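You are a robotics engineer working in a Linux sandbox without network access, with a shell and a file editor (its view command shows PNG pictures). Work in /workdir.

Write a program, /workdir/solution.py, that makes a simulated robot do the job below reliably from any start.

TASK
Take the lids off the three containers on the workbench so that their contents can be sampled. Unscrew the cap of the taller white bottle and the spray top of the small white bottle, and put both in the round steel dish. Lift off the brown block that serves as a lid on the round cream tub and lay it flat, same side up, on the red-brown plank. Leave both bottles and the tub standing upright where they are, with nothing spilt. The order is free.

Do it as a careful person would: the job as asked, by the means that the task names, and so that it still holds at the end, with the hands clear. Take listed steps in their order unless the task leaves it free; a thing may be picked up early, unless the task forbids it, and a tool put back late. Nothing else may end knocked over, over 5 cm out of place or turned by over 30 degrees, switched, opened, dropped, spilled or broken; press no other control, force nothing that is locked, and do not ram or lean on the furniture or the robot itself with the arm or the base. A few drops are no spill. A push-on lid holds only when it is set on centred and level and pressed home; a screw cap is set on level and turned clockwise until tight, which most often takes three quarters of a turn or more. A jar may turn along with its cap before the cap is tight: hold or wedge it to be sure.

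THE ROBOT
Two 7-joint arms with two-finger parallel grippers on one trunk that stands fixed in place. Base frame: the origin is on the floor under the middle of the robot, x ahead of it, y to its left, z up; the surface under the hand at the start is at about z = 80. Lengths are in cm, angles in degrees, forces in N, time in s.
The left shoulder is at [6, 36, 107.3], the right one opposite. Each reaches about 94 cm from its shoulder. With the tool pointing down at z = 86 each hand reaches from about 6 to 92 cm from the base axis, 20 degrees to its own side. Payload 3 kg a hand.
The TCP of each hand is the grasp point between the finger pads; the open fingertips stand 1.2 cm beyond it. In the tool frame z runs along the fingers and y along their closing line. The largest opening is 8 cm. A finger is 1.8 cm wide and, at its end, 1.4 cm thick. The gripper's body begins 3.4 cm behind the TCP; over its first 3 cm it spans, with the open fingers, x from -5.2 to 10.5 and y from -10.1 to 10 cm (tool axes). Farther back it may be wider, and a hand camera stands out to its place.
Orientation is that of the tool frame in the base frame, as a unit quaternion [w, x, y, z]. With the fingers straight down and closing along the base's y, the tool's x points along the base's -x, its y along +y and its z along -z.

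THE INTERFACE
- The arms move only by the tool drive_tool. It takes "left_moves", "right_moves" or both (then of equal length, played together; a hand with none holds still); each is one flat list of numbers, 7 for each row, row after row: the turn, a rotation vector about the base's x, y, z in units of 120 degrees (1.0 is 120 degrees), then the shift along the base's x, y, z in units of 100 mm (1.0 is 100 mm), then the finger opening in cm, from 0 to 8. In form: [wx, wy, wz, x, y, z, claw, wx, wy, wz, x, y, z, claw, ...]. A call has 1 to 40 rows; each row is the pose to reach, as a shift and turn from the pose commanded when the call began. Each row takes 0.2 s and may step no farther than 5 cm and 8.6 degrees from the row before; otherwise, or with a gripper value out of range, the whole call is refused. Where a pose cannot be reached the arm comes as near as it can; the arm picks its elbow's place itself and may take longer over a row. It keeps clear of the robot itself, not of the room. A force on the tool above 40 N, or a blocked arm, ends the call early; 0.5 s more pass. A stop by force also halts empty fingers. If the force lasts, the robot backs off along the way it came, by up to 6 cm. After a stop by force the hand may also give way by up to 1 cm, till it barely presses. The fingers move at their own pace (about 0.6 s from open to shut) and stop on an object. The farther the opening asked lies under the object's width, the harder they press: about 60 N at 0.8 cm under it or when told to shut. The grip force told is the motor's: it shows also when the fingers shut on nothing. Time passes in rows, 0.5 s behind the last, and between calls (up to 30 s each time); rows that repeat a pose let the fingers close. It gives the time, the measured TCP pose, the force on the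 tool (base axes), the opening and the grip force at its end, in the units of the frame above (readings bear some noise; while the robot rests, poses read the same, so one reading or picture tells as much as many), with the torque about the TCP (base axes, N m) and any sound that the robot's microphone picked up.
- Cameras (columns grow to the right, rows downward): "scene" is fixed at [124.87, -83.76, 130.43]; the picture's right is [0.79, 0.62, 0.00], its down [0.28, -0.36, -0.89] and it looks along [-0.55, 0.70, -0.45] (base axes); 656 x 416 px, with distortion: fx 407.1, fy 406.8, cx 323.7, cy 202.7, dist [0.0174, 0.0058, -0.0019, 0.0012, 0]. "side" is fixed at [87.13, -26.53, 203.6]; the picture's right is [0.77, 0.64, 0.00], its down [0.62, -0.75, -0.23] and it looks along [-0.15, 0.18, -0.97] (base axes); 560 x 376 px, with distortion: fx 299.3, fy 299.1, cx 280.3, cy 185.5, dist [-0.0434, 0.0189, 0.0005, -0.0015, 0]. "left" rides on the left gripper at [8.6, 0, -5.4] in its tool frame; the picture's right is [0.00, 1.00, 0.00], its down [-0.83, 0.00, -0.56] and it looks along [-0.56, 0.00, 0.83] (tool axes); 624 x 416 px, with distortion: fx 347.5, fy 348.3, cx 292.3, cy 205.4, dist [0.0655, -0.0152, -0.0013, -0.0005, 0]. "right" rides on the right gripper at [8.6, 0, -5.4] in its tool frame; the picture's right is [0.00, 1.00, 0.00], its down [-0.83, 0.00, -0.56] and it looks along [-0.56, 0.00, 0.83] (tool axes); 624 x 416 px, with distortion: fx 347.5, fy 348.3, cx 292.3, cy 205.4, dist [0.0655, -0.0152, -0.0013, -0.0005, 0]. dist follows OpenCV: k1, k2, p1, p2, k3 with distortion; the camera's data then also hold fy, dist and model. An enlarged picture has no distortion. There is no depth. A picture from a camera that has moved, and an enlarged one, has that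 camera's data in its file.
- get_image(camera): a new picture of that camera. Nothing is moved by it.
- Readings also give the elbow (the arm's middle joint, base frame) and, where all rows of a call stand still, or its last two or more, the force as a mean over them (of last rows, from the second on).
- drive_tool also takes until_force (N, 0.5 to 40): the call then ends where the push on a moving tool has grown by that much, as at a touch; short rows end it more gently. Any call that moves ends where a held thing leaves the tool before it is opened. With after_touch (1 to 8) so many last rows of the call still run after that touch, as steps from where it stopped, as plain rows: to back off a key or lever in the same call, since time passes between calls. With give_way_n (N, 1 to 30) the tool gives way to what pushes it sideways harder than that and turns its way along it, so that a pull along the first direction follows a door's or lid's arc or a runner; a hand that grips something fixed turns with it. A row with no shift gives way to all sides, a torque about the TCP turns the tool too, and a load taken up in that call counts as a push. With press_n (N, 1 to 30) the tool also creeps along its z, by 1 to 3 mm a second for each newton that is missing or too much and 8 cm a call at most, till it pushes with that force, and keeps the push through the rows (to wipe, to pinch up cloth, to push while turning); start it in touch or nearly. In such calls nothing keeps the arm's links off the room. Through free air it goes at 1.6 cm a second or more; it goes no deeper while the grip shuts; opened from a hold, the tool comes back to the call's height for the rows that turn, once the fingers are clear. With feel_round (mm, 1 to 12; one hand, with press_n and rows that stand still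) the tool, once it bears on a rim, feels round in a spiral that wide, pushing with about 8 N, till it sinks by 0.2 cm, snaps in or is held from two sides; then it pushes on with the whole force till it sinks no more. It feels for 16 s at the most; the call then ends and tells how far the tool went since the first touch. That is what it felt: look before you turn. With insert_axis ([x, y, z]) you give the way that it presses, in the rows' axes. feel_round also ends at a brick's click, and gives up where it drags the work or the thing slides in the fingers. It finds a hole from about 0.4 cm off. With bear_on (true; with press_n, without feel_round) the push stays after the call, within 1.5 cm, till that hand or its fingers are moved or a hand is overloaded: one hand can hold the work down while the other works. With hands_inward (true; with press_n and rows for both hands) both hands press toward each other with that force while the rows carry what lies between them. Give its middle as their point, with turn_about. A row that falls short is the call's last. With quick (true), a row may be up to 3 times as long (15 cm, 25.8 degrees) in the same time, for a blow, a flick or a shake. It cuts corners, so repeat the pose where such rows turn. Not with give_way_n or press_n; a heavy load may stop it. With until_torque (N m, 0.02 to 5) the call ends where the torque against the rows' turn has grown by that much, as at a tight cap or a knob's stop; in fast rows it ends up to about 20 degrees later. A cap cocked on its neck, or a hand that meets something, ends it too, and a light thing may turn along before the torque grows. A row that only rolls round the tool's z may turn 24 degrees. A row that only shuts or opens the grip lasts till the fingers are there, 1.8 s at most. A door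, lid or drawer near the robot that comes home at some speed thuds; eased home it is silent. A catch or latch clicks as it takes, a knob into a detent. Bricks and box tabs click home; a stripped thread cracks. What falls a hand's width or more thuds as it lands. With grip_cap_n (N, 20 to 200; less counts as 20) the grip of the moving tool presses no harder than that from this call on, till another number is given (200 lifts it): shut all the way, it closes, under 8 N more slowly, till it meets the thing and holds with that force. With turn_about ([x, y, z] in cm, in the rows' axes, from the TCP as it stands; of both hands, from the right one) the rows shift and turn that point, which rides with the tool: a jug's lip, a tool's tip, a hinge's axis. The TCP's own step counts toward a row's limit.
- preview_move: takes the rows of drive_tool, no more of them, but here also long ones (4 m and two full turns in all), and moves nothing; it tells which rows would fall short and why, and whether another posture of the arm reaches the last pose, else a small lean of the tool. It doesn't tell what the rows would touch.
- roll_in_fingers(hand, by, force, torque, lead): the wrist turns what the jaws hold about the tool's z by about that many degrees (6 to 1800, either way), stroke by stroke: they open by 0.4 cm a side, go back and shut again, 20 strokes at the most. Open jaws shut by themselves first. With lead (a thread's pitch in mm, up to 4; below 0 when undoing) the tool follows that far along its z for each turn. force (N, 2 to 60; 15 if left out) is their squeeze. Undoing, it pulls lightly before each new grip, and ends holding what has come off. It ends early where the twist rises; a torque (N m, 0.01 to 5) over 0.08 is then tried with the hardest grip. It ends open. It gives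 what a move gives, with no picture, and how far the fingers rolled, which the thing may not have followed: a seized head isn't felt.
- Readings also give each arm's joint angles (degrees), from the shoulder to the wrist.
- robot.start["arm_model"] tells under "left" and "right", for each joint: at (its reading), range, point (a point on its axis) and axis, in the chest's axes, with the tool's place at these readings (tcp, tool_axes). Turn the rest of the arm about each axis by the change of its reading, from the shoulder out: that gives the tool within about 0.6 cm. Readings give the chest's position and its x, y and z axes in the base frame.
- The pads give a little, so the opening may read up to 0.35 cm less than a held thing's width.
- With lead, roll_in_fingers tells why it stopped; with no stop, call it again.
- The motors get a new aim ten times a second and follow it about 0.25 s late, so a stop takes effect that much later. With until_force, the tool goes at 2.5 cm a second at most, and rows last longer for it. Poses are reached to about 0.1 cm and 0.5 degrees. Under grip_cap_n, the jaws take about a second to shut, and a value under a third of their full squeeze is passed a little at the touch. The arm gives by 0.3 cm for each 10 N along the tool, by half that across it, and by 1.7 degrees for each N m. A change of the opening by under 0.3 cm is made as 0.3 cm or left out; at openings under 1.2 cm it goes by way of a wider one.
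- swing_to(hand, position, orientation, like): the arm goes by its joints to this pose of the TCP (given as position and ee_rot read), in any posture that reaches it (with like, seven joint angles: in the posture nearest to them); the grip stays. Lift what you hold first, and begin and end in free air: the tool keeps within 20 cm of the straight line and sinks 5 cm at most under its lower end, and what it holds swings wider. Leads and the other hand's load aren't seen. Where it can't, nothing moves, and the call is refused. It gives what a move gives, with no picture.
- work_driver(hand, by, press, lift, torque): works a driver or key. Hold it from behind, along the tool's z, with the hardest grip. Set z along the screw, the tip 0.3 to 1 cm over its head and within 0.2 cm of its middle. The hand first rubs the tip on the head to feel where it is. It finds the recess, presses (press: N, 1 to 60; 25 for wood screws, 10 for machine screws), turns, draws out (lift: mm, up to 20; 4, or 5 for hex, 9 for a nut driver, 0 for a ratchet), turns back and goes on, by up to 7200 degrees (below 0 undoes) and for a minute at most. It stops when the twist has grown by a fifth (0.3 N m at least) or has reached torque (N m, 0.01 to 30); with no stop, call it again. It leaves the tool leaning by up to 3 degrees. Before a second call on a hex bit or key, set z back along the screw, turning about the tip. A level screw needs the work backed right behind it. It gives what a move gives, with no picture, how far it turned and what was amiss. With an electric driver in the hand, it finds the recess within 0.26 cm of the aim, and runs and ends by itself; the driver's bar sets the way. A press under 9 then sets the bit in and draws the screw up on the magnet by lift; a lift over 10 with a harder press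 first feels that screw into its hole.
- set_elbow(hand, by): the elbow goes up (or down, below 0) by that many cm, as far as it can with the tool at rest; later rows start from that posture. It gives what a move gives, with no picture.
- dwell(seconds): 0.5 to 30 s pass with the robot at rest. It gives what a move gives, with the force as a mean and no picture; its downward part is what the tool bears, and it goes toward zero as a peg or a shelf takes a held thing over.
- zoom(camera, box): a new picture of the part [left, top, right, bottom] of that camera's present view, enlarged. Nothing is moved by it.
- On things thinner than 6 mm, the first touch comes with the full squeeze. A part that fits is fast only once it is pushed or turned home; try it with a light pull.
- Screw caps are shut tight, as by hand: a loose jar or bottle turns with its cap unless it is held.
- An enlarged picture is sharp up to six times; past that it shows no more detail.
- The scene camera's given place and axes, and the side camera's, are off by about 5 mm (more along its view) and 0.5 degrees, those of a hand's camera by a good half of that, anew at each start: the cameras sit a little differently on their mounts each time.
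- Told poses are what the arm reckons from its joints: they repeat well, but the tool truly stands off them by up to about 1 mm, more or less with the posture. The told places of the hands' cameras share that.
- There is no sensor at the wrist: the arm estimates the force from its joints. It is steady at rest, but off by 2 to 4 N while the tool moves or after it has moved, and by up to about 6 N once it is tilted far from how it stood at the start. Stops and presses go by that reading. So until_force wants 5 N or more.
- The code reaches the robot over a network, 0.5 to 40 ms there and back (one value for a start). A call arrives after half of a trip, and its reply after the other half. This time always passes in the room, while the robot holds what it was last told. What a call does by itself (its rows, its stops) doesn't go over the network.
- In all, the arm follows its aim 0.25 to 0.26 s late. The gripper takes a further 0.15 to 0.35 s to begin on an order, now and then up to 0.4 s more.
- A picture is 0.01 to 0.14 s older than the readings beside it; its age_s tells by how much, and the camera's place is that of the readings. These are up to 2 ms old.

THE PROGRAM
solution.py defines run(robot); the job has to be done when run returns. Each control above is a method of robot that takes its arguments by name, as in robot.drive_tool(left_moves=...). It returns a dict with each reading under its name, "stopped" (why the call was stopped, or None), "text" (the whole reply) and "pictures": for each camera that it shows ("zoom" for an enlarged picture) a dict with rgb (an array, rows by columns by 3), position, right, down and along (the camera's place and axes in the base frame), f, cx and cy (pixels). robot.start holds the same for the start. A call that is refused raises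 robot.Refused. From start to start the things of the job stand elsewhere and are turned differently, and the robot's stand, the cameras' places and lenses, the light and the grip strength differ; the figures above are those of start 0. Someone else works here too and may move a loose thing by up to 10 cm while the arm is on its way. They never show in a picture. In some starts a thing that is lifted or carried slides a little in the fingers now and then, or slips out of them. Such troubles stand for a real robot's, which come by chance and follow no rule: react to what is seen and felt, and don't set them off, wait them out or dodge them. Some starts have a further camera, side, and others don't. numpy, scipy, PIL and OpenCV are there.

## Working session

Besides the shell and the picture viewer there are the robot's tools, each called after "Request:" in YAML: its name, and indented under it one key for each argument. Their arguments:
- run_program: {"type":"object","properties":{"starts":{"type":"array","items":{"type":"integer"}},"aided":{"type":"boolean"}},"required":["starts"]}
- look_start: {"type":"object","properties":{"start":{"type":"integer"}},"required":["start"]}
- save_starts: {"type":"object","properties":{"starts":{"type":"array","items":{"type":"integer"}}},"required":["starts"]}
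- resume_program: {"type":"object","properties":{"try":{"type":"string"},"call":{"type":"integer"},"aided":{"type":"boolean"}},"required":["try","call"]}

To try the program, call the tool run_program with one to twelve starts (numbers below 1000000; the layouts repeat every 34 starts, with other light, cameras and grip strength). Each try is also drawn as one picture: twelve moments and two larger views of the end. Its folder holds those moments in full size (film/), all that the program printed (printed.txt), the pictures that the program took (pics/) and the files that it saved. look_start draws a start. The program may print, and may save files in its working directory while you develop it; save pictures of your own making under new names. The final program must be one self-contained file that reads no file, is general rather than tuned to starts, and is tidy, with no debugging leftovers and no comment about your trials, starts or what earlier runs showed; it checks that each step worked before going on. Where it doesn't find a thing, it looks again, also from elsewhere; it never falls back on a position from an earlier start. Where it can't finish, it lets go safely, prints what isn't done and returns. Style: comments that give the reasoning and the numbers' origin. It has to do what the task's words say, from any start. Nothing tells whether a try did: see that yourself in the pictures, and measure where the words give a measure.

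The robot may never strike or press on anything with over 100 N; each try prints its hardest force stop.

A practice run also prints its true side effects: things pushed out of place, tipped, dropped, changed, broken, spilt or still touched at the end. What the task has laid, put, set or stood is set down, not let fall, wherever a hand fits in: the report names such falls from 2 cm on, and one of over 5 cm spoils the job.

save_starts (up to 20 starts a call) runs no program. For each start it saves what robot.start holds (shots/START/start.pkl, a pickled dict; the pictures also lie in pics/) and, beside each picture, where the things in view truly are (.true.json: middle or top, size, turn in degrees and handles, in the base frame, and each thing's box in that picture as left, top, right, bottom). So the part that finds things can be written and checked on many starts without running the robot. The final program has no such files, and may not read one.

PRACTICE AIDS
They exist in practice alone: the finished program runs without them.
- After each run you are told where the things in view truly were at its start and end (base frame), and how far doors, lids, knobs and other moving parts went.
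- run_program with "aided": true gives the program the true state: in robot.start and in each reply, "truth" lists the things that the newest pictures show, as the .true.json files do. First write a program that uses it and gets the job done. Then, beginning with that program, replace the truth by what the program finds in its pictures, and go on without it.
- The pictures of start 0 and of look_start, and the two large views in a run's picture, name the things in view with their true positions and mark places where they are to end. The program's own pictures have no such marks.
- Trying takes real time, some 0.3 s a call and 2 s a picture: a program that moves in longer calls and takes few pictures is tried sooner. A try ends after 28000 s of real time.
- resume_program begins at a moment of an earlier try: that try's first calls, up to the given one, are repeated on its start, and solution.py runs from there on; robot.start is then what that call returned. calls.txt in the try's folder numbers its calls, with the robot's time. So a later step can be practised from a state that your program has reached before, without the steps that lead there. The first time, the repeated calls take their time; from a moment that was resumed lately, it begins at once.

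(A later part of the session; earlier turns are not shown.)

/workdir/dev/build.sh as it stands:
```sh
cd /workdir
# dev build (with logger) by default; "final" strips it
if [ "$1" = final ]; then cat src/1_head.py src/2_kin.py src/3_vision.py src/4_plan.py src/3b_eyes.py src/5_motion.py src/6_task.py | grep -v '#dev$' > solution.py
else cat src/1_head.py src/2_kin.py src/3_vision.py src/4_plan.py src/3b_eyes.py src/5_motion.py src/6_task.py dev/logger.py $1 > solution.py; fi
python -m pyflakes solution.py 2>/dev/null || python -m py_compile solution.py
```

Request:
resume_program:
  try: "082_start1131"
  call: 103
  aided: true

```text
start 1131: the program ran to its end; ended at 177 s after 13 calls; force stops 0; side effects: none; picture: runs/084_start1131/film.png
truly, at the start (base frame, cm): refill bottle middle [70.8, 18.5, 87.4], turned 68.0 degrees; steel parts dish middle [68.7, 64.6, 81.9], turned 123.0 degrees; small spray bottle middle [51.6, 28.0, 85.1], turned 32.0 degrees; sanding block middle [68.0, 0.0, 90.0], turned 90.0 degrees; hardwood plank middle [65.7, -29.6, 80.9], turned 161.0 degrees; spray button middle [51.6, 28.0, 91.5], slid to -0.0 (shut 0.0, open 0.4); sprayer collar middle [51.6, 28.0, 89.8], turned 32.0 degrees; bottle cap middle [70.8, 18.5, 94.3], turned 68.0 degrees; screw tub middle [68.0, 0.0, 84.3], turned 90.0 degrees
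truly, at the end (base frame, cm): refill bottle middle [69.9, 17.7, 87.4], turned 78.0 degrees; steel parts dish middle [68.7, 64.6, 81.9], turned 123.0 degrees; small spray bottle middle [51.6, 28.0, 85.1], turned 32.0 degrees; sanding block middle [65.9, -29.5, 83.3], turned 161.0 degrees; hardwood plank middle [65.7, -29.6, 80.9], turned 161.0 degrees; screw tub middle [68.0, 0.0, 84.3], turned 90.0 degrees; sprayer collar middle [51.6, 28.0, 89.8], turned 32.0 degrees; spray button middle [51.6, 28.0, 91.5], slid to -0.0 (shut 0.0, open 0.4); edge band strip middle [102.0, 16.9, 80.6], turned 127.0 degrees; sanding pad middle [102.3, 25.0, 81.7], turned 90.0 degrees; plastic chip middle [106.9, 29.1, 80.1], turned 125.0 degrees; steel tube offcut middle [107.1, 1.9, 82.5], turned 140.0 degrees; steel rule middle [112.5, 20.0, 87.3], turned 162.0 degrees
truly, parts that move: spray button slides from 0 (shut) to 4 (open) mm: -0 at the start, -0 to -0 on the way, -0 at the end
start [70.86, 18.47, 85.87] [0.5, 1.4, -1.3] [0.31, 0.42, 0.12] 4.72 57.5 [70.8, 18.5, 87.4] 68.0 0
ease [70.86, 18.48, 85.87] [0.3, 1.7, -0.3] [0.31, 0.43, 0.13] 4.75 18.7 [70.8, 18.5, 87.4] 68.0 0
open 0.3 [70.87, 18.48, 85.87] [0.3, 1.4, 0.1] [0.3, 0.41, 0.09] 5.05 0.0 [70.0, 18.1, 87.4] 90.0 0
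open 0.6 [70.86, 18.48, 85.87] [-0.1, 1.5, 0.1] [0.34, 0.37, 0.06] 5.35 0.0 [70.1, 17.9, 87.4] 90.0 0
open 1.0 [70.86, 18.49, 85.87] [-0.1, 1.7, 0.3] [0.29, 0.36, 0.06] 5.74 0.0 [70.2, 17.8, 87.4] 89.0 0
back [68.58, 17.61, 85.91] [0.7, 0.4, 0.6] [0.39, 0.23, 0.33] 5.74 0.1 [69.9, 17.7, 87.4] 78.0 0
wide [68.52, 17.64, 85.93] [0.3, 1.0, 0.3] [0.39, 0.27, 0.31] 8.0 0.1 [69.9, 17.7, 87.4] 78.0 0
```

```bash
cd /workdir && cp dev/final_e.py solution.py && cmp solution.py dev/final_e.py && echo restored
```

```text
restored
```

```bash
cd /workdir; cmp solution.py dev/final_e.py && echo final_in_place; grep -n -i -E "dbg|#dev|truth|open\(|pickle|imwrite|start [0-9]|run [0-9]|trial" solution.py | head; sed -n 1,110p solution.py
```

```text
final_in_place
"""Open two bottles and a tub on a workbench with a two-armed robot.

The right hand lays the block on the plank.  Then, for each bottle, it holds the body from the side
while the left hand unscrews the top and sets it in the dish.  A bottle that the two hands cannot
work on where it stands is carried, just clear of the bench, to the nearest spot where they can, and
is put back afterwards.  Things are found by fitting their outlines to the hand cameras' pictures,
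and are looked at again before each approach and after each step.

Lengths are in cm, angles in degrees, forces in N.  The sizes of the things and of the hand's parts
are their given dimensions, with the details measured in enlarged pictures.  A thing's place is
(x, y, heading, height of its foot over the bench); a pose is (TCP position, tool axes as columns).
"""
import collections
import itertools
from dataclasses import dataclass

import cv2
import numpy as np
from scipy.optimize import least_squares
from scipy.spatial.transform import Rotation

BENCH = 80.0                    # height of the bench top, as given with the task
UP = np.array([0.0, 0.0, 1.0])


@dataclass(frozen=True)
class Bottle:
    lid: str            # name of its screw top
    radius: float       # of the body
    lid_radius: float
    grip_z: float       # TCP height over the bench at which the pads cover the top's ribbed band
    neck_z: float       # the same for the bare neck, which is slimmer and has the shoulder just below
    lean: float         # how far the turning hand leans away from the holding hand's camera


# The fingertips stand 1.2 beyond the TCP: at these heights they stay above the tall bottle's neck
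# ring (13.1) and the small one's shoulder.  The holding hand's camera reaches 16.7 over the bench,
# higher than the small bottle; a lean of 22 degrees keeps the hands 1.2 apart there.
BOTTLES = {"tall bottle": Bottle("cap", 2.45, 1.4, 14.55, 14.8, 0.0),
           "spray bottle": Bottle("spray top", 1.9, 1.2, 10.05, 10.65, 22.0)}
BLOCK = np.array([11.0, 6.2, 3.0])
PLANK = np.array([38.0, 9.5, 1.8])
TUB_HEIGHT = 8.5
DISH_FLOOR = 0.4    # height of its inner face over the bench
TOPS = [bottle.lid for bottle in BOTTLES.values()]

# For clearance, round things are stacks of upright posts: (radius, height of the top).
POSTS = {"tall bottle": [(2.5, 11.8), (1.5, 15.1)], "spray bottle": [(1.95, 8.8), (1.25, 12.4)],
         "tub": [(3.85, TUB_HEIGHT)], "dish": [(7.1, 3.8)], "cap": [(1.7, 2.8)], "spray top": [(2.1, 3.3)]}


class Trouble(Exception):
    """A step did not work out; the caller tidies up, looks again and may retry."""


def unit(v):
    return v / np.linalg.norm(v, axis=-1, keepdims=True)


def turn(axis, degrees):
    return Rotation.from_euler(axis, degrees, degrees=True).as_matrix()


def direction(heading):
    return turn("z", heading)[:, 0]


def bearing(v):
    return float(np.degrees(np.arctan2(v[1], v[0])))


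def at_height(xy, height):
    return np.array([xy[0], xy[1], BENCH + height])


def distance(a, b):
    return float(np.hypot(a[0] - b[0], a[1] - b[1]))


def offset_from(origin, place):
    """A place's offset along and across the heading of the place origin."""
    return (np.r_[place[:2] - origin[:2], 0.0] @ turn("z", origin[2]))[:2]


def pointing_down(heading, lean=0.0):
    """Tool axes with the fingers down and the camera looking along heading.  A positive lean tips
    the wrist that way, about the closing line, so that the pads stay upright."""
    return turn("z", heading) @ turn("y", lean) @ np.diag([-1.0, 1.0, -1.0])


def pointing_level(heading):
    """Tool axes with the fingers level along heading and the camera on top."""
    return turn("z", heading) @ np.array([[0.0, 0.0, 1.0], [0.0, -1.0, 0.0], [1.0, 0.0, 0.0]])


# ---------------------------------------------------------------- the robot's shape and kinematics

def box_surface(low, high, step):
    lines = [np.linspace(a, b, int(np.ceil((b - a) / step)) + 1) for a, b in zip(low, high)]
    grid = np.stack(np.meshgrid(*lines), -1).reshape(-1, 3)
    return grid[(np.isclose(grid, low) | np.isclose(grid, high)).any(1)]


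def hand_balls():
    """The hand as balls (x, y, z, radius) in the tool frame; flat faces are balls of no radius."""
    body = box_surface((-2.0, -10.1, -11.0), (2.0, 10.1, -3.4), 2.1)
    back_box = box_surface((-5.2, -1.7, -8.3), (-2.9, 1.7, -4.6), 2.1)
    faces = np.vstack([body, back_box])
    camera = [(9.2, 0, -6.8, 1.9), (6.3, 0, -8.2, 0.7), (4.0, 0, -9.1, 0.7)]
    fingers = [(0, side * y, z, 1.2) for side in (-1, 1) for y, z in ((4.7, 0.0), (5.6, -2.2))]
```

Request:
run_program:
  starts: [1136,1137,1138,1139,1140,1141,1142,1143,1144,1145,1146]

```text
start 1136: the program ran to its end; ended at 304 s after 204 calls; force stops 0; side effects: none; picture: runs/085_start1136/film.png
truly, at the start (base frame, cm): refill bottle middle [57.8, 2.2, 87.4], turned 146.0 degrees; steel parts dish middle [56.7, 37.4, 81.9], turned 177.0 degrees; small spray bottle middle [56.1, 16.8, 85.1], turned -119.0 degrees; sanding block middle [73.0, -5.0, 90.0], turned 90.0 degrees; hardwood plank middle [82.5, -40.8, 80.9], turned -3.0 degrees; spray button middle [56.1, 16.8, 91.5], slid to -0.0 (shut 0.0, open 0.4); sprayer collar middle [56.1, 16.8, 89.8], turned -119.0 degrees; bottle cap middle [57.8, 2.2, 94.3], turned 146.0 degrees; screw tub middle [73.0, -5.0, 84.3], turned 90.0 degrees
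truly, at the end (base frame, cm): refill bottle middle [57.8, 2.3, 87.4], turned 145.0 degrees; steel parts dish middle [56.7, 37.4, 81.9], turned 177.0 degrees; small spray bottle middle [56.0, 17.1, 85.1], turned -120.0 degrees; sanding block middle [82.6, -40.6, 83.3], turned 178.0 degrees; hardwood plank middle [82.5, -40.8, 80.9], turned -3.0 degrees; spray button middle [57.2, 39.5, 82.8], slid to -0.0 (shut 0.0, open 0.4); bottle cap middle [56.4, 35.9, 81.2], turned 113.0 degrees; sprayer collar middle [57.2, 39.5, 81.1], turned 178.0 degrees
truly, parts that move: spray button slides from 0 (shut) to 4 (open) mm: -0 at the start, -0 to -0 on the way, -0 at the end

start 1137: the program ran to its end; ended at 311 s after 210 calls; force stops 0; side effects: none; picture: runs/085_start1137/film.png
truly, at the start (base frame, cm): refill bottle middle [59.9, 6.5, 87.4], turned -76.0 degrees; steel parts dish middle [65.7, 39.6, 81.9], turned -170.0 degrees; small spray bottle middle [66.1, 19.7, 85.1], turned -66.0 degrees; sanding block middle [78.0, -5.0, 90.0], turned 90.0 degrees; hardwood plank middle [77.8, -36.7, 80.9], turned -71.0 degrees; spray button middle [66.1, 19.7, 91.5], slid to -0.0 (shut 0.0, open 0.4); bottle cap middle [59.9, 6.5, 94.3], turned -76.0 degrees; sprayer collar middle [66.1, 19.7, 89.8], turned -66.0 degrees; screw tub middle [78.0, -5.0, 84.3], turned 90.0 degrees
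truly, at the end (base frame, cm): refill bottle middle [59.8, 6.6, 87.4], turned -77.0 degrees; steel parts dish middle [65.7, 39.6, 81.9], turned -170.0 degrees; small spray bottle middle [66.1, 19.8, 85.1], turned -63.0 degrees; sanding block middle [77.9, -36.8, 83.3], turned 109.0 degrees; hardwood plank middle [77.8, -36.7, 80.9], turned -71.0 degrees; spray button middle [65.4, 41.9, 82.8], slid to -0.0 (shut 0.0, open 0.4); sprayer collar middle [65.4, 41.9, 81.1], turned -19.0 degrees; bottle cap middle [66.4, 38.3, 81.2], turned -78.0 degrees
truly, parts that move: spray button slides from 0 (shut) to 4 (open) mm: -0 at the start, -0 to -0 on the way, -0 at the end

start 1138: the program ran to its end; ended at 350 s after 239 calls; force stops 0; side effects: none; picture: runs/085_start1138/film.png
truly, at the start (base frame, cm): refill bottle middle [63.1, 7.2, 87.4], turned 54.0 degrees; steel parts dish middle [76.0, 52.2, 81.9], turned -5.0 degrees; small spray bottle middle [77.2, 15.6, 85.1], turned 8.0 degrees; sanding block middle [78.0, -5.0, 90.0], turned 90.0 degrees; hardwood plank middle [71.1, -34.5, 80.9], turned -153.0 degrees; bottle cap middle [63.1, 7.2, 94.3], turned 54.0 degrees; spray button middle [77.2, 15.6, 91.5], slid to -0.0 (shut 0.0, open 0.4); sprayer collar middle [77.2, 15.6, 89.8], turned 8.0 degrees; screw tub middle [78.0, -5.0, 84.3], turned 90.0 degrees
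truly, at the end (base frame, cm): refill bottle middle [63.1, 7.2, 87.4], turned 55.0 degrees; steel parts dish middle [76.0, 52.2, 81.9], turned -5.0 degrees; small spray bottle middle [76.7, 15.8, 85.1], turned 8.0 degrees; sanding block middle [71.1, -34.4, 83.3], turned 27.0 degrees; hardwood plank middle [71.1, -34.5, 80.9], turned -153.0 degrees
truly, parts that move: spray button slides from 0 (shut) to 4 (open) mm: -0 at the start, -0 to -0 on the way, -0 at the end; blower trigger slides from 0 (shut) to 7 (open) mm: -0 at the start, -0 to -0 on the way, -0 at the end; battery release button slides from 0 (shut) to 4 (open) mm: -0 at the start, -0 to -0 on the way, -0 at the end

start 1139: the program ran to its end; ended at 318 s after 224 calls; force stops 1, the hardest at 40 N; side effects: none; picture: runs/085_start1139/film.png
truly, at the start (base frame, cm): refill bottle middle [65.2, 21.1, 87.4], turned 112.0 degrees; steel parts dish middle [71.4, 33.9, 81.9], turned -89.0 degrees; small spray bottle middle [55.7, 26.3, 85.1], turned -27.0 degrees; sanding block middle [68.0, -5.0, 90.0], turned 90.0 degrees; hardwood plank middle [76.0, -30.8, 80.9], turned 4.0 degrees; spray button middle [55.7, 26.3, 91.5], slid to -0.0 (shut 0.0, open 0.4); sprayer collar middle [55.7, 26.3, 89.8], turned -27.0 degrees; bottle cap middle [65.2, 21.1, 94.3], turned 112.0 degrees; screw tub middle [68.0, -5.0, 84.3], turned 90.0 degrees
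truly, at the end (base frame, cm): refill bottle middle [65.3, 21.0, 87.4], turned 113.0 degrees; steel parts dish middle [71.4, 33.9, 81.9], turned -89.0 degrees; small spray bottle middle [55.6, 26.3, 85.1], turned -26.0 degrees; sanding block middle [76.0, -30.8, 83.3], turned 4.0 degrees; hardwood plank middle [76.0, -30.8, 80.9], turned 4.0 degrees
truly, parts that move: spray button slides from 0 (shut) to 4 (open) mm: -0 at the start, -0 to -0 on the way, -0 at the end; battery release button slides from 0 (shut) to 4 (open) mm: -0 at the start, -0 to -0 on the way, -0 at the end

start 1140: the program ran to its end; ended at 304 s after 206 calls; force stops 0; side effects: none; picture: runs/085_start1140/film.png
truly, at the start (base frame, cm): refill bottle middle [66.1, 23.9, 87.4], turned 117.0 degrees; steel parts dish middle [61.9, 64.0, 81.9], turned 93.0 degrees; small spray bottle middle [49.7, 23.5, 85.1], turned -78.0 degrees; sanding block middle [68.0, 0.0, 90.0], turned 90.0 degrees; hardwood plank middle [65.2, -33.9, 80.9], turned 58.0 degrees; spray button middle [49.7, 23.5, 91.5], slid to -0.0 (shut 0.0, open 0.4); sprayer collar middle [49.7, 23.5, 89.8], turned -78.0 degrees; bottle cap middle [66.1, 23.9, 94.3], turned 117.0 degrees; screw tub middle [68.0, 0.0, 84.3], turned 90.0 degrees
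truly, at the end (base frame, cm): refill bottle middle [66.1, 23.9, 87.4], turned 117.0 degrees; steel parts dish middle [61.9, 64.0, 81.9], turned 92.0 degrees; small spray bottle middle [49.7, 23.6, 85.1], turned -78.0 degrees; sanding block middle [65.2, -33.9, 83.3], turned 58.0 degrees; hardwood plank middle [65.2, -33.9, 80.9], turned 58.0 degrees
truly, parts that move: spray button slides from 0 (shut) to 4 (open) mm: -0 at the start, -0 to -0 on the way, -0 at the end; battery release button slides from 0 (shut) to 4 (open) mm: -0 at the start, -0 to -0 on the way, -0 at the end; blower trigger slides from 0 (shut) to 7 (open) mm: -0 at the start, -0 to -0 on the way, -0 at the end

start 1141: the program ran to its end; ended at 362 s after 244 calls; force stops 1, the hardest at 40 N; side effects: none; picture: runs/085_start1141/film.png
truly, at the start (base frame, cm): refill bottle middle [65.9, 17.6, 87.4], turned -9.0 degrees; steel parts dish middle [59.4, 60.7, 81.9], turned 111.0 degrees; small spray bottle middle [68.8, 29.6, 85.1], turned -76.0 degrees; sanding block middle [73.0, 0.0, 90.0], turned 90.0 degrees; hardwood plank middle [79.3, -21.9, 80.9], turned -4.0 degrees; bottle cap middle [65.9, 17.6, 94.3], turned -9.0 degrees; spray button middle [68.8, 29.6, 91.5], slid to -0.0 (shut 0.0, open 0.4); sprayer collar middle [68.8, 29.6, 89.8], turned -76.0 degrees; screw tub middle [73.0, 0.0, 84.3], turned 90.0 degrees
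truly, at the end (base frame, cm): refill bottle middle [65.9, 17.6, 87.4], turned -10.0 degrees; steel parts dish middle [59.4, 60.7, 81.9], turned 111.0 degrees; small spray bottle middle [68.8, 29.5, 85.1], turned -72.0 degrees; sanding block middle [79.3, -21.9, 83.3], turned 176.0 degrees; hardwood plank middle [79.3, -21.9, 80.9], turned -4.0 degrees; spray button middle [59.1, 59.7, 82.8], slid to -0.0 (shut 0.0, open 0.4); sprayer collar middle [59.1, 59.7, 81.1], turned -74.0 degrees
truly, parts that move: spray button slides from 0 (shut) to 4 (open) mm: -0 at the start, -0 to -0 on the way, -0 at the end

start 1142: the program ran to its end; ended at 366 s after 245 calls; force stops 0; side effects: none; picture: runs/085_start1142/film.png
truly, at the start (base frame, cm): refill bottle middle [55.4, 14.0, 87.4], turned -77.0 degrees; steel parts dish middle [61.1, 57.6, 81.9], turned 41.0 degrees; small spray bottle middle [65.7, 10.5, 85.1], turned 119.0 degrees; sanding block middle [68.0, -5.0, 90.0], turned 90.0 degrees; hardwood plank middle [59.2, -30.7, 80.9], turned -137.0 degrees; bottle cap middle [55.4, 14.0, 94.3], turned -77.0 degrees; spray button middle [65.7, 10.5, 91.5], slid to -0.0 (shut 0.0, open 0.4); sprayer collar middle [65.7, 10.5, 89.8], turned 119.0 degrees; screw tub middle [68.0, -5.0, 84.3], turned 90.0 degrees
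truly, at the end (base frame, cm): refill bottle middle [55.4, 14.1, 87.4], turned -77.0 degrees; steel parts dish middle [61.1, 57.6, 81.9], turned 41.0 degrees; small spray bottle middle [65.8, 10.5, 85.1], turned 128.0 degrees; sanding block middle [59.2, -30.8, 83.3], turned 43.0 degrees; hardwood plank middle [59.2, -30.7, 80.9], turned -137.0 degrees; spray button middle [60.2, 57.1, 82.8], slid to -0.0 (shut 0.0, open 0.4); sprayer collar middle [60.2, 57.1, 81.1], turned 109.0 degrees
truly, parts that move: spray button slides from 0 (shut) to 4 (open) mm: -0 at the start, -0 to -0 on the way, -0 at the end

start 1143: the program ran to its end; ended at 334 s after 227 calls; force stops 0; side effects: none; picture: runs/085_start1143/film.png
truly, at the start (base frame, cm): refill bottle middle [49.1, 17.6, 87.4], turned 29.0 degrees; steel parts dish middle [66.8, 47.7, 81.9], turned -120.0 degrees; small spray bottle middle [71.7, 20.8, 85.1], turned -11.0 degrees; sanding block middle [68.0, -10.0, 90.0], turned 90.0 degrees; hardwood plank middle [63.9, -47.2, 80.9], turned 175.0 degrees; bottle cap middle [49.1, 17.6, 94.3], turned 29.0 degrees; spray button middle [71.7, 20.8, 91.5], slid to -0.0 (shut 0.0, open 0.4); sprayer collar middle [71.7, 20.8, 89.8], turned -11.0 degrees; screw tub middle [68.0, -10.0, 84.3], turned 90.0 degrees
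truly, at the end (base frame, cm): refill bottle middle [48.6, 17.3, 87.4], turned 36.0 degrees; steel parts dish middle [66.8, 47.7, 81.9], turned -120.0 degrees; small spray bottle middle [71.7, 20.8, 85.1], turned -13.0 degrees; sanding block middle [64.1, -47.2, 83.3], turned 175.0 degrees; hardwood plank middle [63.9, -47.2, 80.9], turned 175.0 degrees; bottle cap middle [65.4, 47.0, 81.2], turned -41.0 degrees; spray button middle [68.2, 49.2, 82.8], slid to -0.0 (shut 0.0, open 0.4)
truly, parts that move: spray button slides from 0 (shut) to 4 (open) mm: -0 at the start, -0 to -0 on the way, -0 at the end
the left hand did not arrive: stopped in row 21 (left hand): the held thing left the tool; the commanded pose is now the measured one; looking again

start 1144: the program ran to its end; ended at 339 s after 238 calls; force stops 0; side effects: none; picture: runs/085_start1144/film.png
truly, at the start (base frame, cm): refill bottle middle [72.3, 10.9, 87.4], turned -88.0 degrees; steel parts dish middle [65.5, 35.1, 81.9], turned 56.0 degrees; small spray bottle middle [58.3, 18.1, 85.1], turned 100.0 degrees; sanding block middle [73.0, -10.0, 90.0], turned 90.0 degrees; hardwood plank middle [87.8, -32.1, 80.9], turned 143.0 degrees; spray button middle [58.3, 18.1, 91.5], slid to -0.0 (shut 0.0, open 0.4); sprayer collar middle [58.3, 18.1, 89.8], turned 100.0 degrees; bottle cap middle [72.3, 10.9, 94.3], turned -88.0 degrees; screw tub middle [73.0, -10.0, 84.3], turned 90.0 degrees
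truly, at the end (base frame, cm): refill bottle middle [72.4, 10.8, 87.4], turned -88.0 degrees; steel parts dish middle [65.5, 35.1, 81.9], turned 56.0 degrees; small spray bottle middle [58.2, 18.1, 85.1], turned 100.0 degrees; sanding block middle [88.0, -31.9, 83.3], turned 143.0 degrees; hardwood plank middle [87.8, -32.1, 80.9], turned 143.0 degrees; spray button middle [65.3, 37.4, 82.8], slid to -0.0 (shut 0.0, open 0.4); sprayer collar middle [65.3, 37.4, 81.1], turned 159.0 degrees; bottle cap middle [65.9, 33.7, 81.2], turned -177.0 degrees
truly, parts that move: spray button slides from 0 (shut) to 4 (open) mm: -0 at the start, -0 to -0 on the way, -0 at the end

start 1145: the program ran to its end; ended at 347 s after 238 calls; force stops 0; side effects: none; picture: runs/085_start1145/film.png
truly, at the start (base frame, cm): refill bottle middle [64.7, -0.6, 87.4], turned -112.0 degrees; steel parts dish middle [69.0, 41.8, 81.9], turned 178.0 degrees; small spray bottle middle [77.4, 16.7, 85.1], turned -56.0 degrees; sanding block middle [73.0, -10.0, 90.0], turned 90.0 degrees; hardwood plank middle [82.1, -20.1, 80.9], turned -1.0 degrees; bottle cap middle [64.7, -0.6, 94.3], turned -112.0 degrees; screw tub middle [73.0, -10.0, 84.3], turned 90.0 degrees; spray button middle [77.4, 16.7, 91.5], slid to -0.0 (shut 0.0, open 0.4); sprayer collar middle [77.4, 16.7, 89.8], turned -56.0 degrees
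truly, at the end (base frame, cm): refill bottle middle [64.7, -0.6, 87.4], turned -112.0 degrees; steel parts dish middle [69.0, 41.8, 81.9], turned 178.0 degrees; small spray bottle middle [77.2, 16.9, 85.1], turned -53.0 degrees; sanding block middle [82.3, -20.1, 83.3], turned 179.0 degrees; hardwood plank middle [82.1, -20.1, 80.9], turned -1.0 degrees; spray button middle [68.2, 41.2, 82.8], slid to -0.0 (shut 0.0, open 0.4)
truly, parts that move: spray button slides from 0 (shut) to 4 (open) mm: -0 at the start, -0 to -0 on the way, -0 at the end

start 1146: the program ran to its end; ended at 320 s after 210 calls; force stops 0; side effects: none; picture: runs/085_start1146/film.png
truly, at the start (base frame, cm): refill bottle middle [72.0, 27.0, 87.4], turned 94.0 degrees; steel parts dish middle [70.5, 45.5, 81.9], turned -43.0 degrees; small spray bottle middle [72.2, 12.4, 85.1], turned -77.0 degrees; sanding block middle [73.0, -5.0, 90.0], turned 90.0 degrees; hardwood plank middle [91.2, -23.3, 80.9], turned -4.0 degrees; bottle cap middle [72.0, 27.0, 94.3], turned 94.0 degrees; spray button middle [72.2, 12.4, 91.5], slid to -0.0 (shut 0.0, open 0.4); sprayer collar middle [72.2, 12.4, 89.8], turned -77.0 degrees; screw tub middle [73.0, -5.0, 84.3], turned 90.0 degrees
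truly, at the end (base frame, cm): refill bottle middle [71.9, 26.9, 87.4], turned 95.0 degrees; steel parts dish middle [70.5, 45.5, 81.9], turned -43.0 degrees; small spray bottle middle [72.2, 12.4, 85.1], turned -76.0 degrees; sanding block middle [91.2, -23.3, 83.3], turned -4.0 degrees; hardwood plank middle [91.2, -23.3, 80.9], turned -4.0 degrees
truly, parts that move: spray button slides from 0 (shut) to 4 (open) mm: -0 at the start, -0 to -0 on the way, -0 at the end; battery release button slides from 0 (shut) to 4 (open) mm: -0 at the start, -0 to -0 on the way, -0 at the end
```

```bash
cd /workdir; cat dev/endcheck.py; python dev/endcheck.py 085; for s in 1139 1141 1143; do echo == $s; cat runs/085_start$s/printed.txt; done
```

```text
import sys,glob,cv2,numpy as np
ims=[]
for d in sorted(sum((glob.glob(f'/workdir/runs/{r}_start*') for r in sys.argv[1:]),[])):
    im=cv2.imread(sorted(glob.glob(d+'/pics/*left.png'))[-1])[60:320,130:460].copy()
    cv2.putText(im,d.split('start')[-1],(4,18),0,.6,(0,255,255),2); ims.append(cv2.resize(im,(264,208),interpolation=cv2.INTER_AREA))
while len(ims)%4: ims.append(ims[0]*0)
cv2.imwrite('/workdir/dev/v.png',np.vstack([np.hstack(ims[i:i+4]) for i in range(0,len(ims),4)]))
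== 1139
== 1141
== 1143
the left hand did not arrive: stopped in row 21 (left hand): the held thing left the tool; the commanded pose is now the measured one; looking again
```

View /workdir/dev/v.png

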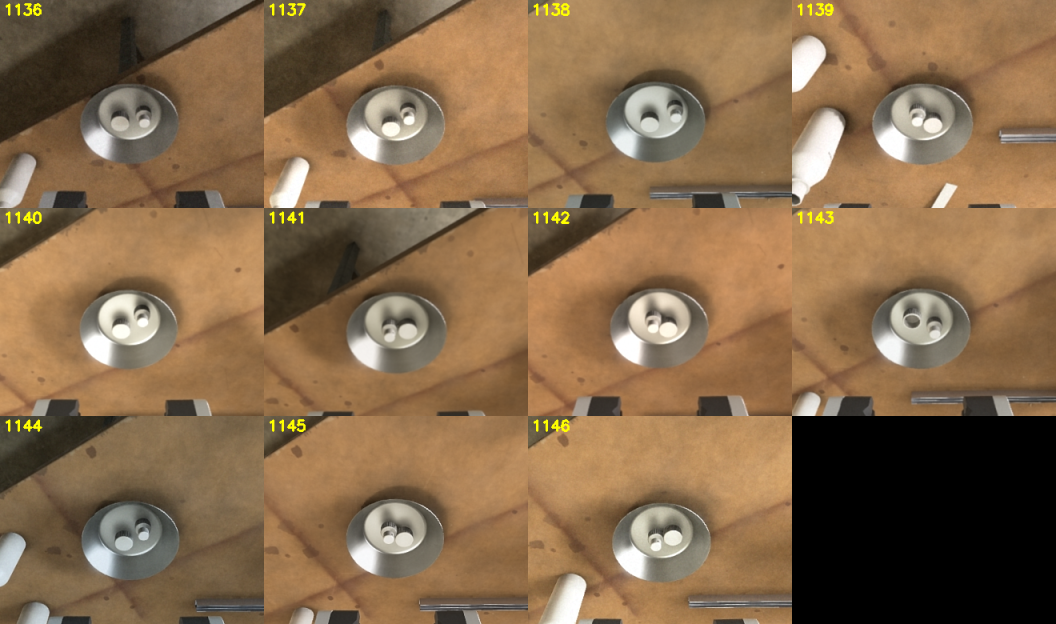

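```bash
cd /workdir; cat dev/logger.py; sh dev/build.sh
```

```text
NAMES={'refill bottle':'tall bottle','small spray bottle':'spray bottle','steel parts dish':'dish','screw tub':'tub','sanding block':'block','hardwood plank':'plank','bottle cap':'cap','sprayer collar':'spray top'}
def flog(*a):
    with open('log.txt','a') as f: print(*a,file=f)
DEV={'n':0,'k':0,'all':{},'fits':''}
def truth_of(r):
    return {NAMES[t['name']]:t for t in r.get('truth',[]) if t['name'] in NAMES}
def log(eyes,tag,name,fits):
    if tag=='value': return flog(f"     p{DEV['k']} VALUE {name}",np.round(fits,2))
    if tag=='dish': return flog(f"     p{DEV['k']} sharp {name} s{fits:.3f} v1")
    A=DEV['all']; fits=sorted(fits,key=lambda f:-f.support)
    def d(f): return f"s{f.support/max(.01,1-f.blank*(tag!='find')):.2f} v{f.seen:.1f}"+(f" e{distance(f.place,A[name]['centre']):.2f}" if name in A else '')
    if tag=='find': flog(f"   find p{DEV['k']} {name}:",' | '.join(f"{f.place.round(1)} {f.shape.colour}{len(f.shape.headings)} "+d(f) for f in fits[:2]))
    elif tag=='follow': flog(f"     p{DEV['k']} {name} {d(fits[0])}")
    elif fits[0].seen>=.4 and fits[0].support<.6: flog(f"     p{DEV['k']} passing {name} {d(fits[0])}")
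def dbg(tag,v,hand):
    if tag=='step': flog('STEP',v,'call',DEV['n'],'t',hand.rig.reading['t'])
    elif tag=='released':
        if v in TOPS: hand.rig.eyes.snap(hand)
    else: flog('     ',tag,v if isinstance(v,str) else round(v,2),hand.read('contact_force'),hand.read('wrist_torque')[2],hand.read('finger_gap'))
def instrument(job):
    import pickle,traceback
    call=job.call; DEV['all'].update(truth_of(job.reading)); pickle.dump(job.robot.start,open('v000.pkl','wb'))
    def wrapped(control,**a):
        hands=(job.left,job.right); before={h.side:h.pose for h in hands}
        out=call(control,**a); DEV['n']+=1; r=job.reading; T=truth_of(r); P=DEV['all']
        where='/'.join(f.name for f in traceback.extract_stack()[-5:-1])
        if out and not('touch_down' in where and '40' not in out): flog('   STOP call',DEV['n'],where,out[:110])
        for k,t in T.items():
            if k in P:
                c0,c1=np.array(P[k]['centre']),np.array(t['centre'])
                near=[h for h in hands if np.linalg.norm(before[h.side][0]-c0)<9 and h.claw==0]
                ds=[np.linalg.norm(c1-c0)]+[np.linalg.norm((c1-h.pose[0])@h.pose[1]-(c0-before[h.side][0])@before[h.side][1]) for h in near]
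                if min(ds)>0.45 and not(k=='spray top' and c1[2]<82 and min(ds)<1.2):
                    flog('JUMP call',DEV['n'],where,k,'held' if near else '',round(min(ds),1),P[k]['centre'],t['centre'],t['tilt'])
        P.update(T)
        if control=='get_image':
            DEV['k']+=1
            d={k:v for k,v in r.items() if k!='text'}; d.update(all=dict(P),tag=where,side=a['camera'],things=dict(job.things),opened=set(job.opened),mounts=job.eyes.mounts.copy())
            pickle.dump(d,open(f"v{DEV['k']:03d}.pkl",'wb'))
        return out
    job.call=wrapped
```

Request:
run_program:
  starts: [1139,1141]
  aided: true

```text
start 1139: the program ran to its end; ended at 322 s after 232 calls; force stops 0; side effects: none; picture: runs/086_start1139/film.png
truly, at the start (base frame, cm): refill bottle middle [65.2, 21.1, 87.4], turned 112.0 degrees; steel parts dish middle [71.4, 33.9, 81.9], turned -89.0 degrees; small spray bottle middle [55.7, 26.3, 85.1], turned -27.0 degrees; sanding block middle [68.0, -5.0, 90.0], turned 90.0 degrees; hardwood plank middle [76.0, -30.8, 80.9], turned 4.0 degrees; spray button middle [55.7, 26.3, 91.5], slid to -0.0 (shut 0.0, open 0.4); sprayer collar middle [55.7, 26.3, 89.8], turned -27.0 degrees; bottle cap middle [65.2, 21.1, 94.3], turned 112.0 degrees; screw tub middle [68.0, -5.0, 84.3], turned 90.0 degrees
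truly, at the end (base frame, cm): refill bottle middle [65.7, 21.0, 87.4], turned 111.0 degrees; steel parts dish middle [71.4, 33.9, 81.9], turned -89.0 degrees; small spray bottle middle [55.7, 26.3, 85.1], turned -27.0 degrees; sanding block middle [76.1, -30.9, 83.3], turned 3.0 degrees; hardwood plank middle [76.0, -30.8, 80.9], turned 3.0 degrees
truly, parts that move: spray button slides from 0 (shut) to 4 (open) mm: -0 at the start, -0 to -0 on the way, -0 at the end; battery release button slides from 0 (shut) to 4 (open) mm: -0 at the start, -0 to -0 on the way, -0 at the end

start 1141: the program ran to its end; ended at 365 s after 243 calls; force stops 0; side effects: none; picture: runs/086_start1141/film.png
truly, at the start (base frame, cm): refill bottle middle [65.9, 17.6, 87.4], turned -9.0 degrees; steel parts dish middle [59.4, 60.7, 81.9], turned 111.0 degrees; small spray bottle middle [68.8, 29.6, 85.1], turned -76.0 degrees; sanding block middle [73.0, 0.0, 90.0], turned 90.0 degrees; hardwood plank middle [79.3, -21.9, 80.9], turned -4.0 degrees; bottle cap middle [65.9, 17.6, 94.3], turned -9.0 degrees; spray button middle [68.8, 29.6, 91.5], slid to -0.0 (shut 0.0, open 0.4); sprayer collar middle [68.8, 29.6, 89.8], turned -76.0 degrees; screw tub middle [73.0, 0.0, 84.3], turned 90.0 degrees
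truly, at the end (base frame, cm): refill bottle middle [65.9, 17.6, 87.4], turned -10.0 degrees; steel parts dish middle [59.4, 60.7, 81.9], turned 111.0 degrees; small spray bottle middle [68.8, 29.7, 85.1], turned -73.0 degrees; sanding block middle [79.3, -21.9, 83.3], turned 175.0 degrees; hardwood plank middle [79.3, -21.9, 80.9], turned -5.0 degrees; spray button middle [58.6, 60.1, 82.8], slid to -0.0 (shut 0.0, open 0.4)
truly, parts that move: spray button slides from 0 (shut) to 4 (open) mm: -0 at the start, -0 to -0 on the way, -0 at the end
```

```bash
cd /workdir && cp dev/final_e.py solution.py && cmp solution.py dev/final_e.py && echo restored; for s in 1139 1141; do echo == $s; grep -n -E "STOP|JUMP" runs/086_start$s/log.txt | cut -c1-300; done
```

```text
restored
== 1139
33:JUMP call 110 let_go/slide_off/set_claw/drive tall bottle  0.5 [65.2, 21.0, 87.4] [65.7, 21.0, 87.4] 0
== 1141
23:   STOP call 82 open_bottle/unscrew/comes_off/drive stopped in row 4 (left hand): the force on the tool changed by as much as was asked; the commanded pose now li
```

```bash
cd /workdir && cat > dev/dur.py <<'E'
import sys
for d in sys.argv[1:]:
    L=[l.split() for l in open(f'runs/{d}/calls.txt') if l[0].isdigit()]
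    t=0; out=[]
    for l in L:
        n,tt,k=int(l[0]),float(l[1]),l[3]
        out.append(f"{n}{'' if k=='drive_tool' else k[0].upper()}:{tt-t:.1f}" if k!='get_image' else '|'); t=tt
    print(d,' '.join(out))
E
python dev/dur.py 085_start1139 085_start1141 086_start1141; grep -E "STEP" runs/086_start1141/log.txt; cat dev/probe2.py
```

```text
085_start1139 | 2S:1.6 3:0.7 | 5S:2.4 6:0.7 | 8S:2.1 9:0.7 | 11S:2.8 12:0.7 | 14S:1.5 15:0.7 | 17S:2.3 18:0.7 | 20S:1.9 21:0.7 | 23S:2.2 24:0.7 25S:20.7 26:0.7 | 28S:1.7 29:0.7 | 31:1.2 32S:2.3 33:0.7 34:0.7 | 36:1.2 | 38:0.8 39:2.2 40:1.6 41:4.1 | 43:4.2 44:1.1 45:1.3 46:1.5 | 48S:1.7 49:0.7 | 51S:2.7 52:0.7 53S:1.6 54:0.7 | 56S:1.3 57:0.7 | 59S:3.1 60:0.7 61:0.9 62S:3.0 63S:2.3 64:0.7 | 66:1.0 | 68:2.2 | 70:1.1 71:3.1 72:1.3 73:1.1 74S:2.0 75:0.7 | 77:0.8 78:2.3 79:1.6 80:2.9 81:0.7 82:0.7 83:1.0 84:2.9 85:1.1 86:3.4 87:0.7 88:0.7 89:1.1 90:3.0 91:1.1 92:3.6 93:1.5 94:1.1 95:8.2 | 97:1.4 98S:2.3 99:0.8 100:1.1 101:1.3 | 103:1.2 104:1.5 105S:3.0 106S:2.2 107:0.8 108S:2.4 109:0.8 | 111S:2.5 112:0.7 | 114S:3.3 115:0.7 | 117:5.6 | 119:8.5 120:1.1 121:1.4 122:1.5 | 124S:2.4 125:0.7 126S:1.4 127:0.7 | 129S:2.0 130:1.5 | 132S:1.6 133:0.8 | 135S:3.2 136:0.7 137:0.8 138S:2.7 139S:2.2 140:1.5 | 142:1.0 | 144:2.2 | 146:1.2 147:3.7 148:0.7 149:0.9 150S:2.4 151:0.7 | 153:1.2 154:2.3 155:1.8 156:2.2 157:0.7 158:0.9 159:0.9 160:2.1 161:1.1 162:3.0 163:0.7 164:0.7 165:0.9 166:2.1 167:1.1 168:2.2 169:0.7 170:0.7 171:1.1 172:2.1 173:1.1 174:2.1 175:0.8 176:0.7 177:1.1 178:2.1 179:1.1 180:2.1 181:0.8 182:1.1 183:7.6 | 185:8.6 186:0.9 187:1.3 188:1.5 | 190S:2.3 191:0.7 192:1.2 193:1.3 | 195:1.2 196:1.5 197S:2.8 198S:2.0 199:1.5 200S:1.2 201:0.7 | 203S:1.5 204:0.7 | 206S:1.6 207:0.7 | 209S:1.6 210:0.8 | 212S:1.7 213:0.7 214S:2.5 215:1.4 | 217S:1.7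 218:0.7 | 220S:1.0 221:0.7 | 223S:1.9 224:0.7
085_start1141 | 2S:1.4 3:0.7 | 5S:2.6 6:0.7 | 8S:2.0 9:0.7 | 11S:2.9 12:0.7 | 14S:1.9 15:1.5 | 17S:2.4 18:0.7 | 20S:1.8 21:0.7 | 23S:2.2 24:0.7 25S:19.4 26:0.7 | 28S:1.3 29:0.8 | 31:1.0 32S:2.5 33:0.7 34:0.7 | 36:1.1 | 38:0.8 39:2.2 40:1.6 41:4.0 | 43:4.2 44:1.4 45:1.3 46:1.5 | 48S:4.3 49:0.7 | 51S:2.0 52:0.7 53S:2.3 54:0.7 | 56S:2.5 57:0.7 | 59S:3.4 60:0.7 61:1.2 62S:2.8 63S:2.0 64:0.7 | 66:1.1 | 68:2.4 | 70:2.0 71:3.1 72:1.2 73:1.1 74S:2.2 75:0.7 | 77:0.8 78:2.4 79:1.6 80:2.9 81:0.8 82:0.7 83:1.1 84:3.0 85:1.2 86:2.9 87:0.7 88:0.7 89:1.0 90:2.9 91:1.1 92:2.9 93:0.8 94:0.9 95:0.9 96:3.0 97:1.1 98:2.9 99:0.7 100:1.2 101:13.5 | 103:8.6 104:0.9 105:1.3 106:1.5 | 108S:2.2 109:0.7 110:1.1 111:1.3 | 113:1.1 114:1.6 115S:2.2 116S:2.1 117:0.7 118S:1.4 119:0.7 | 121S:2.3 122:0.8 | 124S:2.7 125:1.5 | 127:2.5 128S:2.7 129:0.7 | 131:1.2 | 133:2.4 134:1.5 135:0.7 136:0.8 137:2.9 138:0.7 139:1.1 140:1.4 | 142:1.2 | 144S:2.7 145:1.7 146:0.7 147S:3.1 148S:2.4 149:1.5 | 151:1.0 | 153:2.1 | 155:1.2 156:3.7 157:1.2 158:1.1 159S:3.0 160:0.7 | 162:1.1 163:2.4 164:1.6 165:2.9 166:0.8 167:0.9 168:1.2 169:2.9 170:1.1 171:3.4 172:0.8 173:0.7 174:1.1 175:2.9 176:1.2 177:2.9 178:0.7 179:0.8 180:1.1 181:2.9 182:1.1 183:3.0 184:0.7 185:1.1 186:7.6 | 188:8.5 189:1.2 190:1.3 191:1.5 | 193S:2.2 194:0.7 195:1.3 196:1.4 | 198:1.2 199:1.5 200S:3.1 201S:2.3 202:1.4 203S:1.5 204:0.7 | 206:1.3 207S:2.7 208:0.7 | 210:0.9 | 212:2.3 213:2.8 214:0.7 215:0.7 216:3.0 217:0.7 218:1.1 219:1.4 | 221:1.2 | 223S:3.1 224:0.8 | 226S:2.0 227:1.5 | 229S:2.1 230:0.7 | 232S:2.3 233:0.8 234S:2.8 235:1.4 | 237S:1.5 238:0.7 | 240S:0.9 241:0.7 | 243S:2.1 244:0.7
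086_start1141 | 2S:1.4 3:0.7 | 5S:2.5 6:0.7 | 8S:2.2 9:0.7 | 11S:2.8 12:0.7 | 14S:2.0 15:1.5 | 17S:2.3 18:0.8 | 20S:1.9 21:0.7 | 23S:2.3 24:0.7 25S:22.8 26:1.5 | 28S:1.5 29:0.8 | 31:1.2 32S:2.5 33:0.7 34:0.7 | 36:1.0 | 38:0.8 39:2.1 40:1.6 41:4.1 | 43:4.2 44:1.5 45:1.4 46:1.5 | 48S:4.4 49:0.7 | 51S:2.1 52:0.7 53S:2.2 54:0.8 | 56S:2.5 57:0.7 | 59S:3.5 60:0.7 61:1.0 62S:2.2 63S:2.0 64:0.7 | 66:1.0 | 68:2.2 | 70:1.2 71:3.1 72:0.8 73:1.1 74S:2.2 75:0.7 | 77:0.8 78:2.3 79:1.9 80:2.9 81:2.0 82:1.4 83:1.4 84:0.7 85:1.9 86:1.3 87:1.2 88:1.9 89:2.9 90:1.1 91:3.0 92:0.7 93:0.7 94:1.2 95:3.0 96:1.1 97:3.0 98:0.7 99:1.1 100:12.8 | 102:8.6 103:1.1 104:1.4 105:1.5 | 107S:2.2 108:0.7 109:1.2 110:1.3 | 112:1.2 113:1.7 114S:2.8 115S:2.8 116:0.7 117S:1.4 118:0.8 | 120S:2.4 121:0.7 | 123S:2.1 124:0.7 | 126:2.7 127S:2.7 128:0.7 | 130:1.2 | 132:2.4 133:1.5 134:0.8 135:0.7 136:2.9 137:0.7 138:1.2 139:1.3 | 141:1.2 | 143S:3.0 144:1.5 145:0.7 146S:3.0 147S:2.3 148:0.7 | 150:1.2 | 152:2.2 | 154:1.4 155:3.9 156:1.2 157:0.9 158S:3.0 159:0.8 | 161:1.2 162:2.3 163:1.6 164:2.9 165:0.8 166:0.7 167:1.5 168:3.0 169:1.1 170:3.3 171:0.7 172:0.8 173:0.9 174:2.9 175:1.1 176:3.0 177:0.7 178:0.7 179:1.2 180:2.9 181:1.1 182:2.9 183:0.8 184:1.1 185:8.4 | 187:8.5 188:1.1 189:1.4 190:1.5 | 192S:2.1 193:0.8 194:0.9 195:2.1 | 197:1.2 198:1.7 199S:2.3 200S:2.3 201:0.8 202S:1.4 203:0.7 | 205:1.1 206S:2.7 207:0.7 | 209:1.0 | 211:2.5 212:2.7 213:0.7 214:0.7 215:3.0 216:0.7 217:0.9 218:1.3 | 220:1.1 | 222S:3.1 223:0.7 | 225S:1.3 226:0.7 | 228S:2.7 229:1.5 | 231S:2.3 232:0.7 233S:2.9 234:1.5 | 236S:2.2 237:1.5 | 239S:0.9 240:0.8 | 242S:2.2 243:0.7
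STEP the bench has not been looked over call 0 t 0.0
STEP the block is not on the plank call 24 t 24.1
STEP the tall bottle is still shut call 50 t 79.2
STEP the tall bottle is not back in its place call 113 t 182.6
STEP the spray bottle is still shut call 119 t 191.1
STEP the spray bottle is not back in its place call 198 t 312.1
STEP inspect call 221 t 338.9
def run(robot):
    r=robot.start; print(r['stopped'],r['left_position'],r['left_contact_force'],r['left_wrist_torque'],r['left_finger_gap'],'| R',r['right_position'],r['right_contact_force'])
```

```bash
cd /workdir; cp dev/probe2.py solution.py
```

```text
(no output)
```

Request:
resume_program:
  try: "085_start1139"
  call: 119

```text
start 1139: the program ran to its end; ended at 181 s after 0 calls; force stops 0; side effects: refill bottle/cap is still touched; picture: runs/087_start1139/film.png
truly, at the start (base frame, cm): refill bottle middle [65.2, 21.1, 87.4], turned 112.0 degrees; steel parts dish middle [71.4, 33.9, 81.9], turned -89.0 degrees; small spray bottle middle [55.7, 26.3, 85.1], turned -27.0 degrees; sanding block middle [68.0, -5.0, 90.0], turned 90.0 degrees; hardwood plank middle [76.0, -30.8, 80.9], turned 4.0 degrees; spray button middle [55.7, 26.3, 91.5], slid to -0.0 (shut 0.0, open 0.4); sprayer collar middle [55.7, 26.3, 89.8], turned -27.0 degrees; bottle cap middle [65.2, 21.1, 94.3], turned 112.0 degrees; screw tub middle [68.0, -5.0, 84.3], turned 90.0 degrees
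truly, at the end (base frame, cm): refill bottle middle [65.3, 21.0, 87.4], turned 113.0 degrees; steel parts dish middle [71.4, 33.9, 81.9], turned -89.0 degrees; small spray bottle middle [55.7, 26.3, 85.1], turned -27.0 degrees; sanding block middle [76.0, -30.8, 83.3], turned 4.0 degrees; hardwood plank middle [76.0, -30.8, 80.9], turned 4.0 degrees; bottle cap middle [72.8, 34.8, 81.3], turned 107.0 degrees; sprayer collar middle [55.7, 26.3, 89.8], turned -27.0 degrees; spray button middle [55.7, 26.3, 91.5], slid to -0.0 (shut 0.0, open 0.4); sanding pad middle [102.3, 20.0, 81.7], turned 90.0 degrees; plastic chip middle [106.9, 24.1, 80.1], turned 125.0 degrees; aluminium door track middle [93.0, 65.4, 80.8], turned -119.0 degrees; edge band strip middle [102.0, 11.9, 80.6], turned 127.0 degrees; screw tub middle [68.0, -5.0, 84.3], turned 90.0 degrees; steel rule middle [112.5, 15.0, 87.3], turned 162.0 degrees
truly, parts that move: spray button slides from 0 (shut) to 4 (open) mm: -0 at the start, -0 to -0 on the way, -0 at the end; battery release button slides from 0 (shut) to 4 (open) mm: -0 at the start, -0 to -0 on the way, -0 at the end
None [72.7, 34.67, 81.74] [3.9, 0.3, -0.2] [-0.09, 0.51, -0.03] 2.65 | R [42.04, -39.95, 118.06] [1.0, -1.5, 0.8]
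```

Request:
resume_program:
  try: "085_start1141"
  call: 171

```text
start 1141: the program ran to its end; ended at 260 s after 0 calls; force stops 1, the hardest at 40 N; side effects: spray bottle is still touched; spray bottle/cap is still touched; picture: runs/088_start1141/film.png
truly, at the start (base frame, cm): refill bottle middle [65.9, 17.6, 87.4], turned -9.0 degrees; steel parts dish middle [59.4, 60.7, 81.9], turned 111.0 degrees; small spray bottle middle [68.8, 29.6, 85.1], turned -76.0 degrees; sanding block middle [73.0, 0.0, 90.0], turned 90.0 degrees; hardwood plank middle [79.3, -21.9, 80.9], turned -4.0 degrees; bottle cap middle [65.9, 17.6, 94.3], turned -9.0 degrees; spray button middle [68.8, 29.6, 91.5], slid to -0.0 (shut 0.0, open 0.4); sprayer collar middle [68.8, 29.6, 89.8], turned -76.0 degrees; screw tub middle [73.0, 0.0, 84.3], turned 90.0 degrees
truly, at the end (base frame, cm): refill bottle middle [65.9, 17.6, 87.4], turned -10.0 degrees; steel parts dish middle [59.4, 60.7, 81.9], turned 111.0 degrees; small spray bottle middle [62.7, 33.1, 85.2], turned -73.0 degrees; sanding block middle [79.3, -21.9, 83.3], turned 176.0 degrees; hardwood plank middle [79.3, -21.9, 80.9], turned -4.0 degrees; sprayer collar middle [62.7, 33.1, 90.1], turned 105.0 degrees; spray button middle [62.7, 33.1, 91.9], slid to -0.0 (shut 0.0, open 0.4); bottle cap middle [60.4, 61.9, 81.2], turned -11.0 degrees; screw tub middle [73.0, 0.0, 84.3], turned 90.0 degrees
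truly, parts that move: spray button slides from 0 (shut) to 4 (open) mm: -0 at the start, -0 to -0 on the way, -0 at the end
None [62.71, 33.17, 90.37] [0.3, 0.6, -5.1] [0.08, -0.16, -0.12] 2.29 | R [62.83, 33.14, 86.05] [1.4, -1.8, 2.6]
```

```bash
cd /workdir && cp dev/final_e.py solution.py && cmp solution.py dev/final_e.py && echo restored
```

```text
restored
```

```bash
cd /workdir; cp dev/probe2.py solution.py
```

```text
(no output)
```

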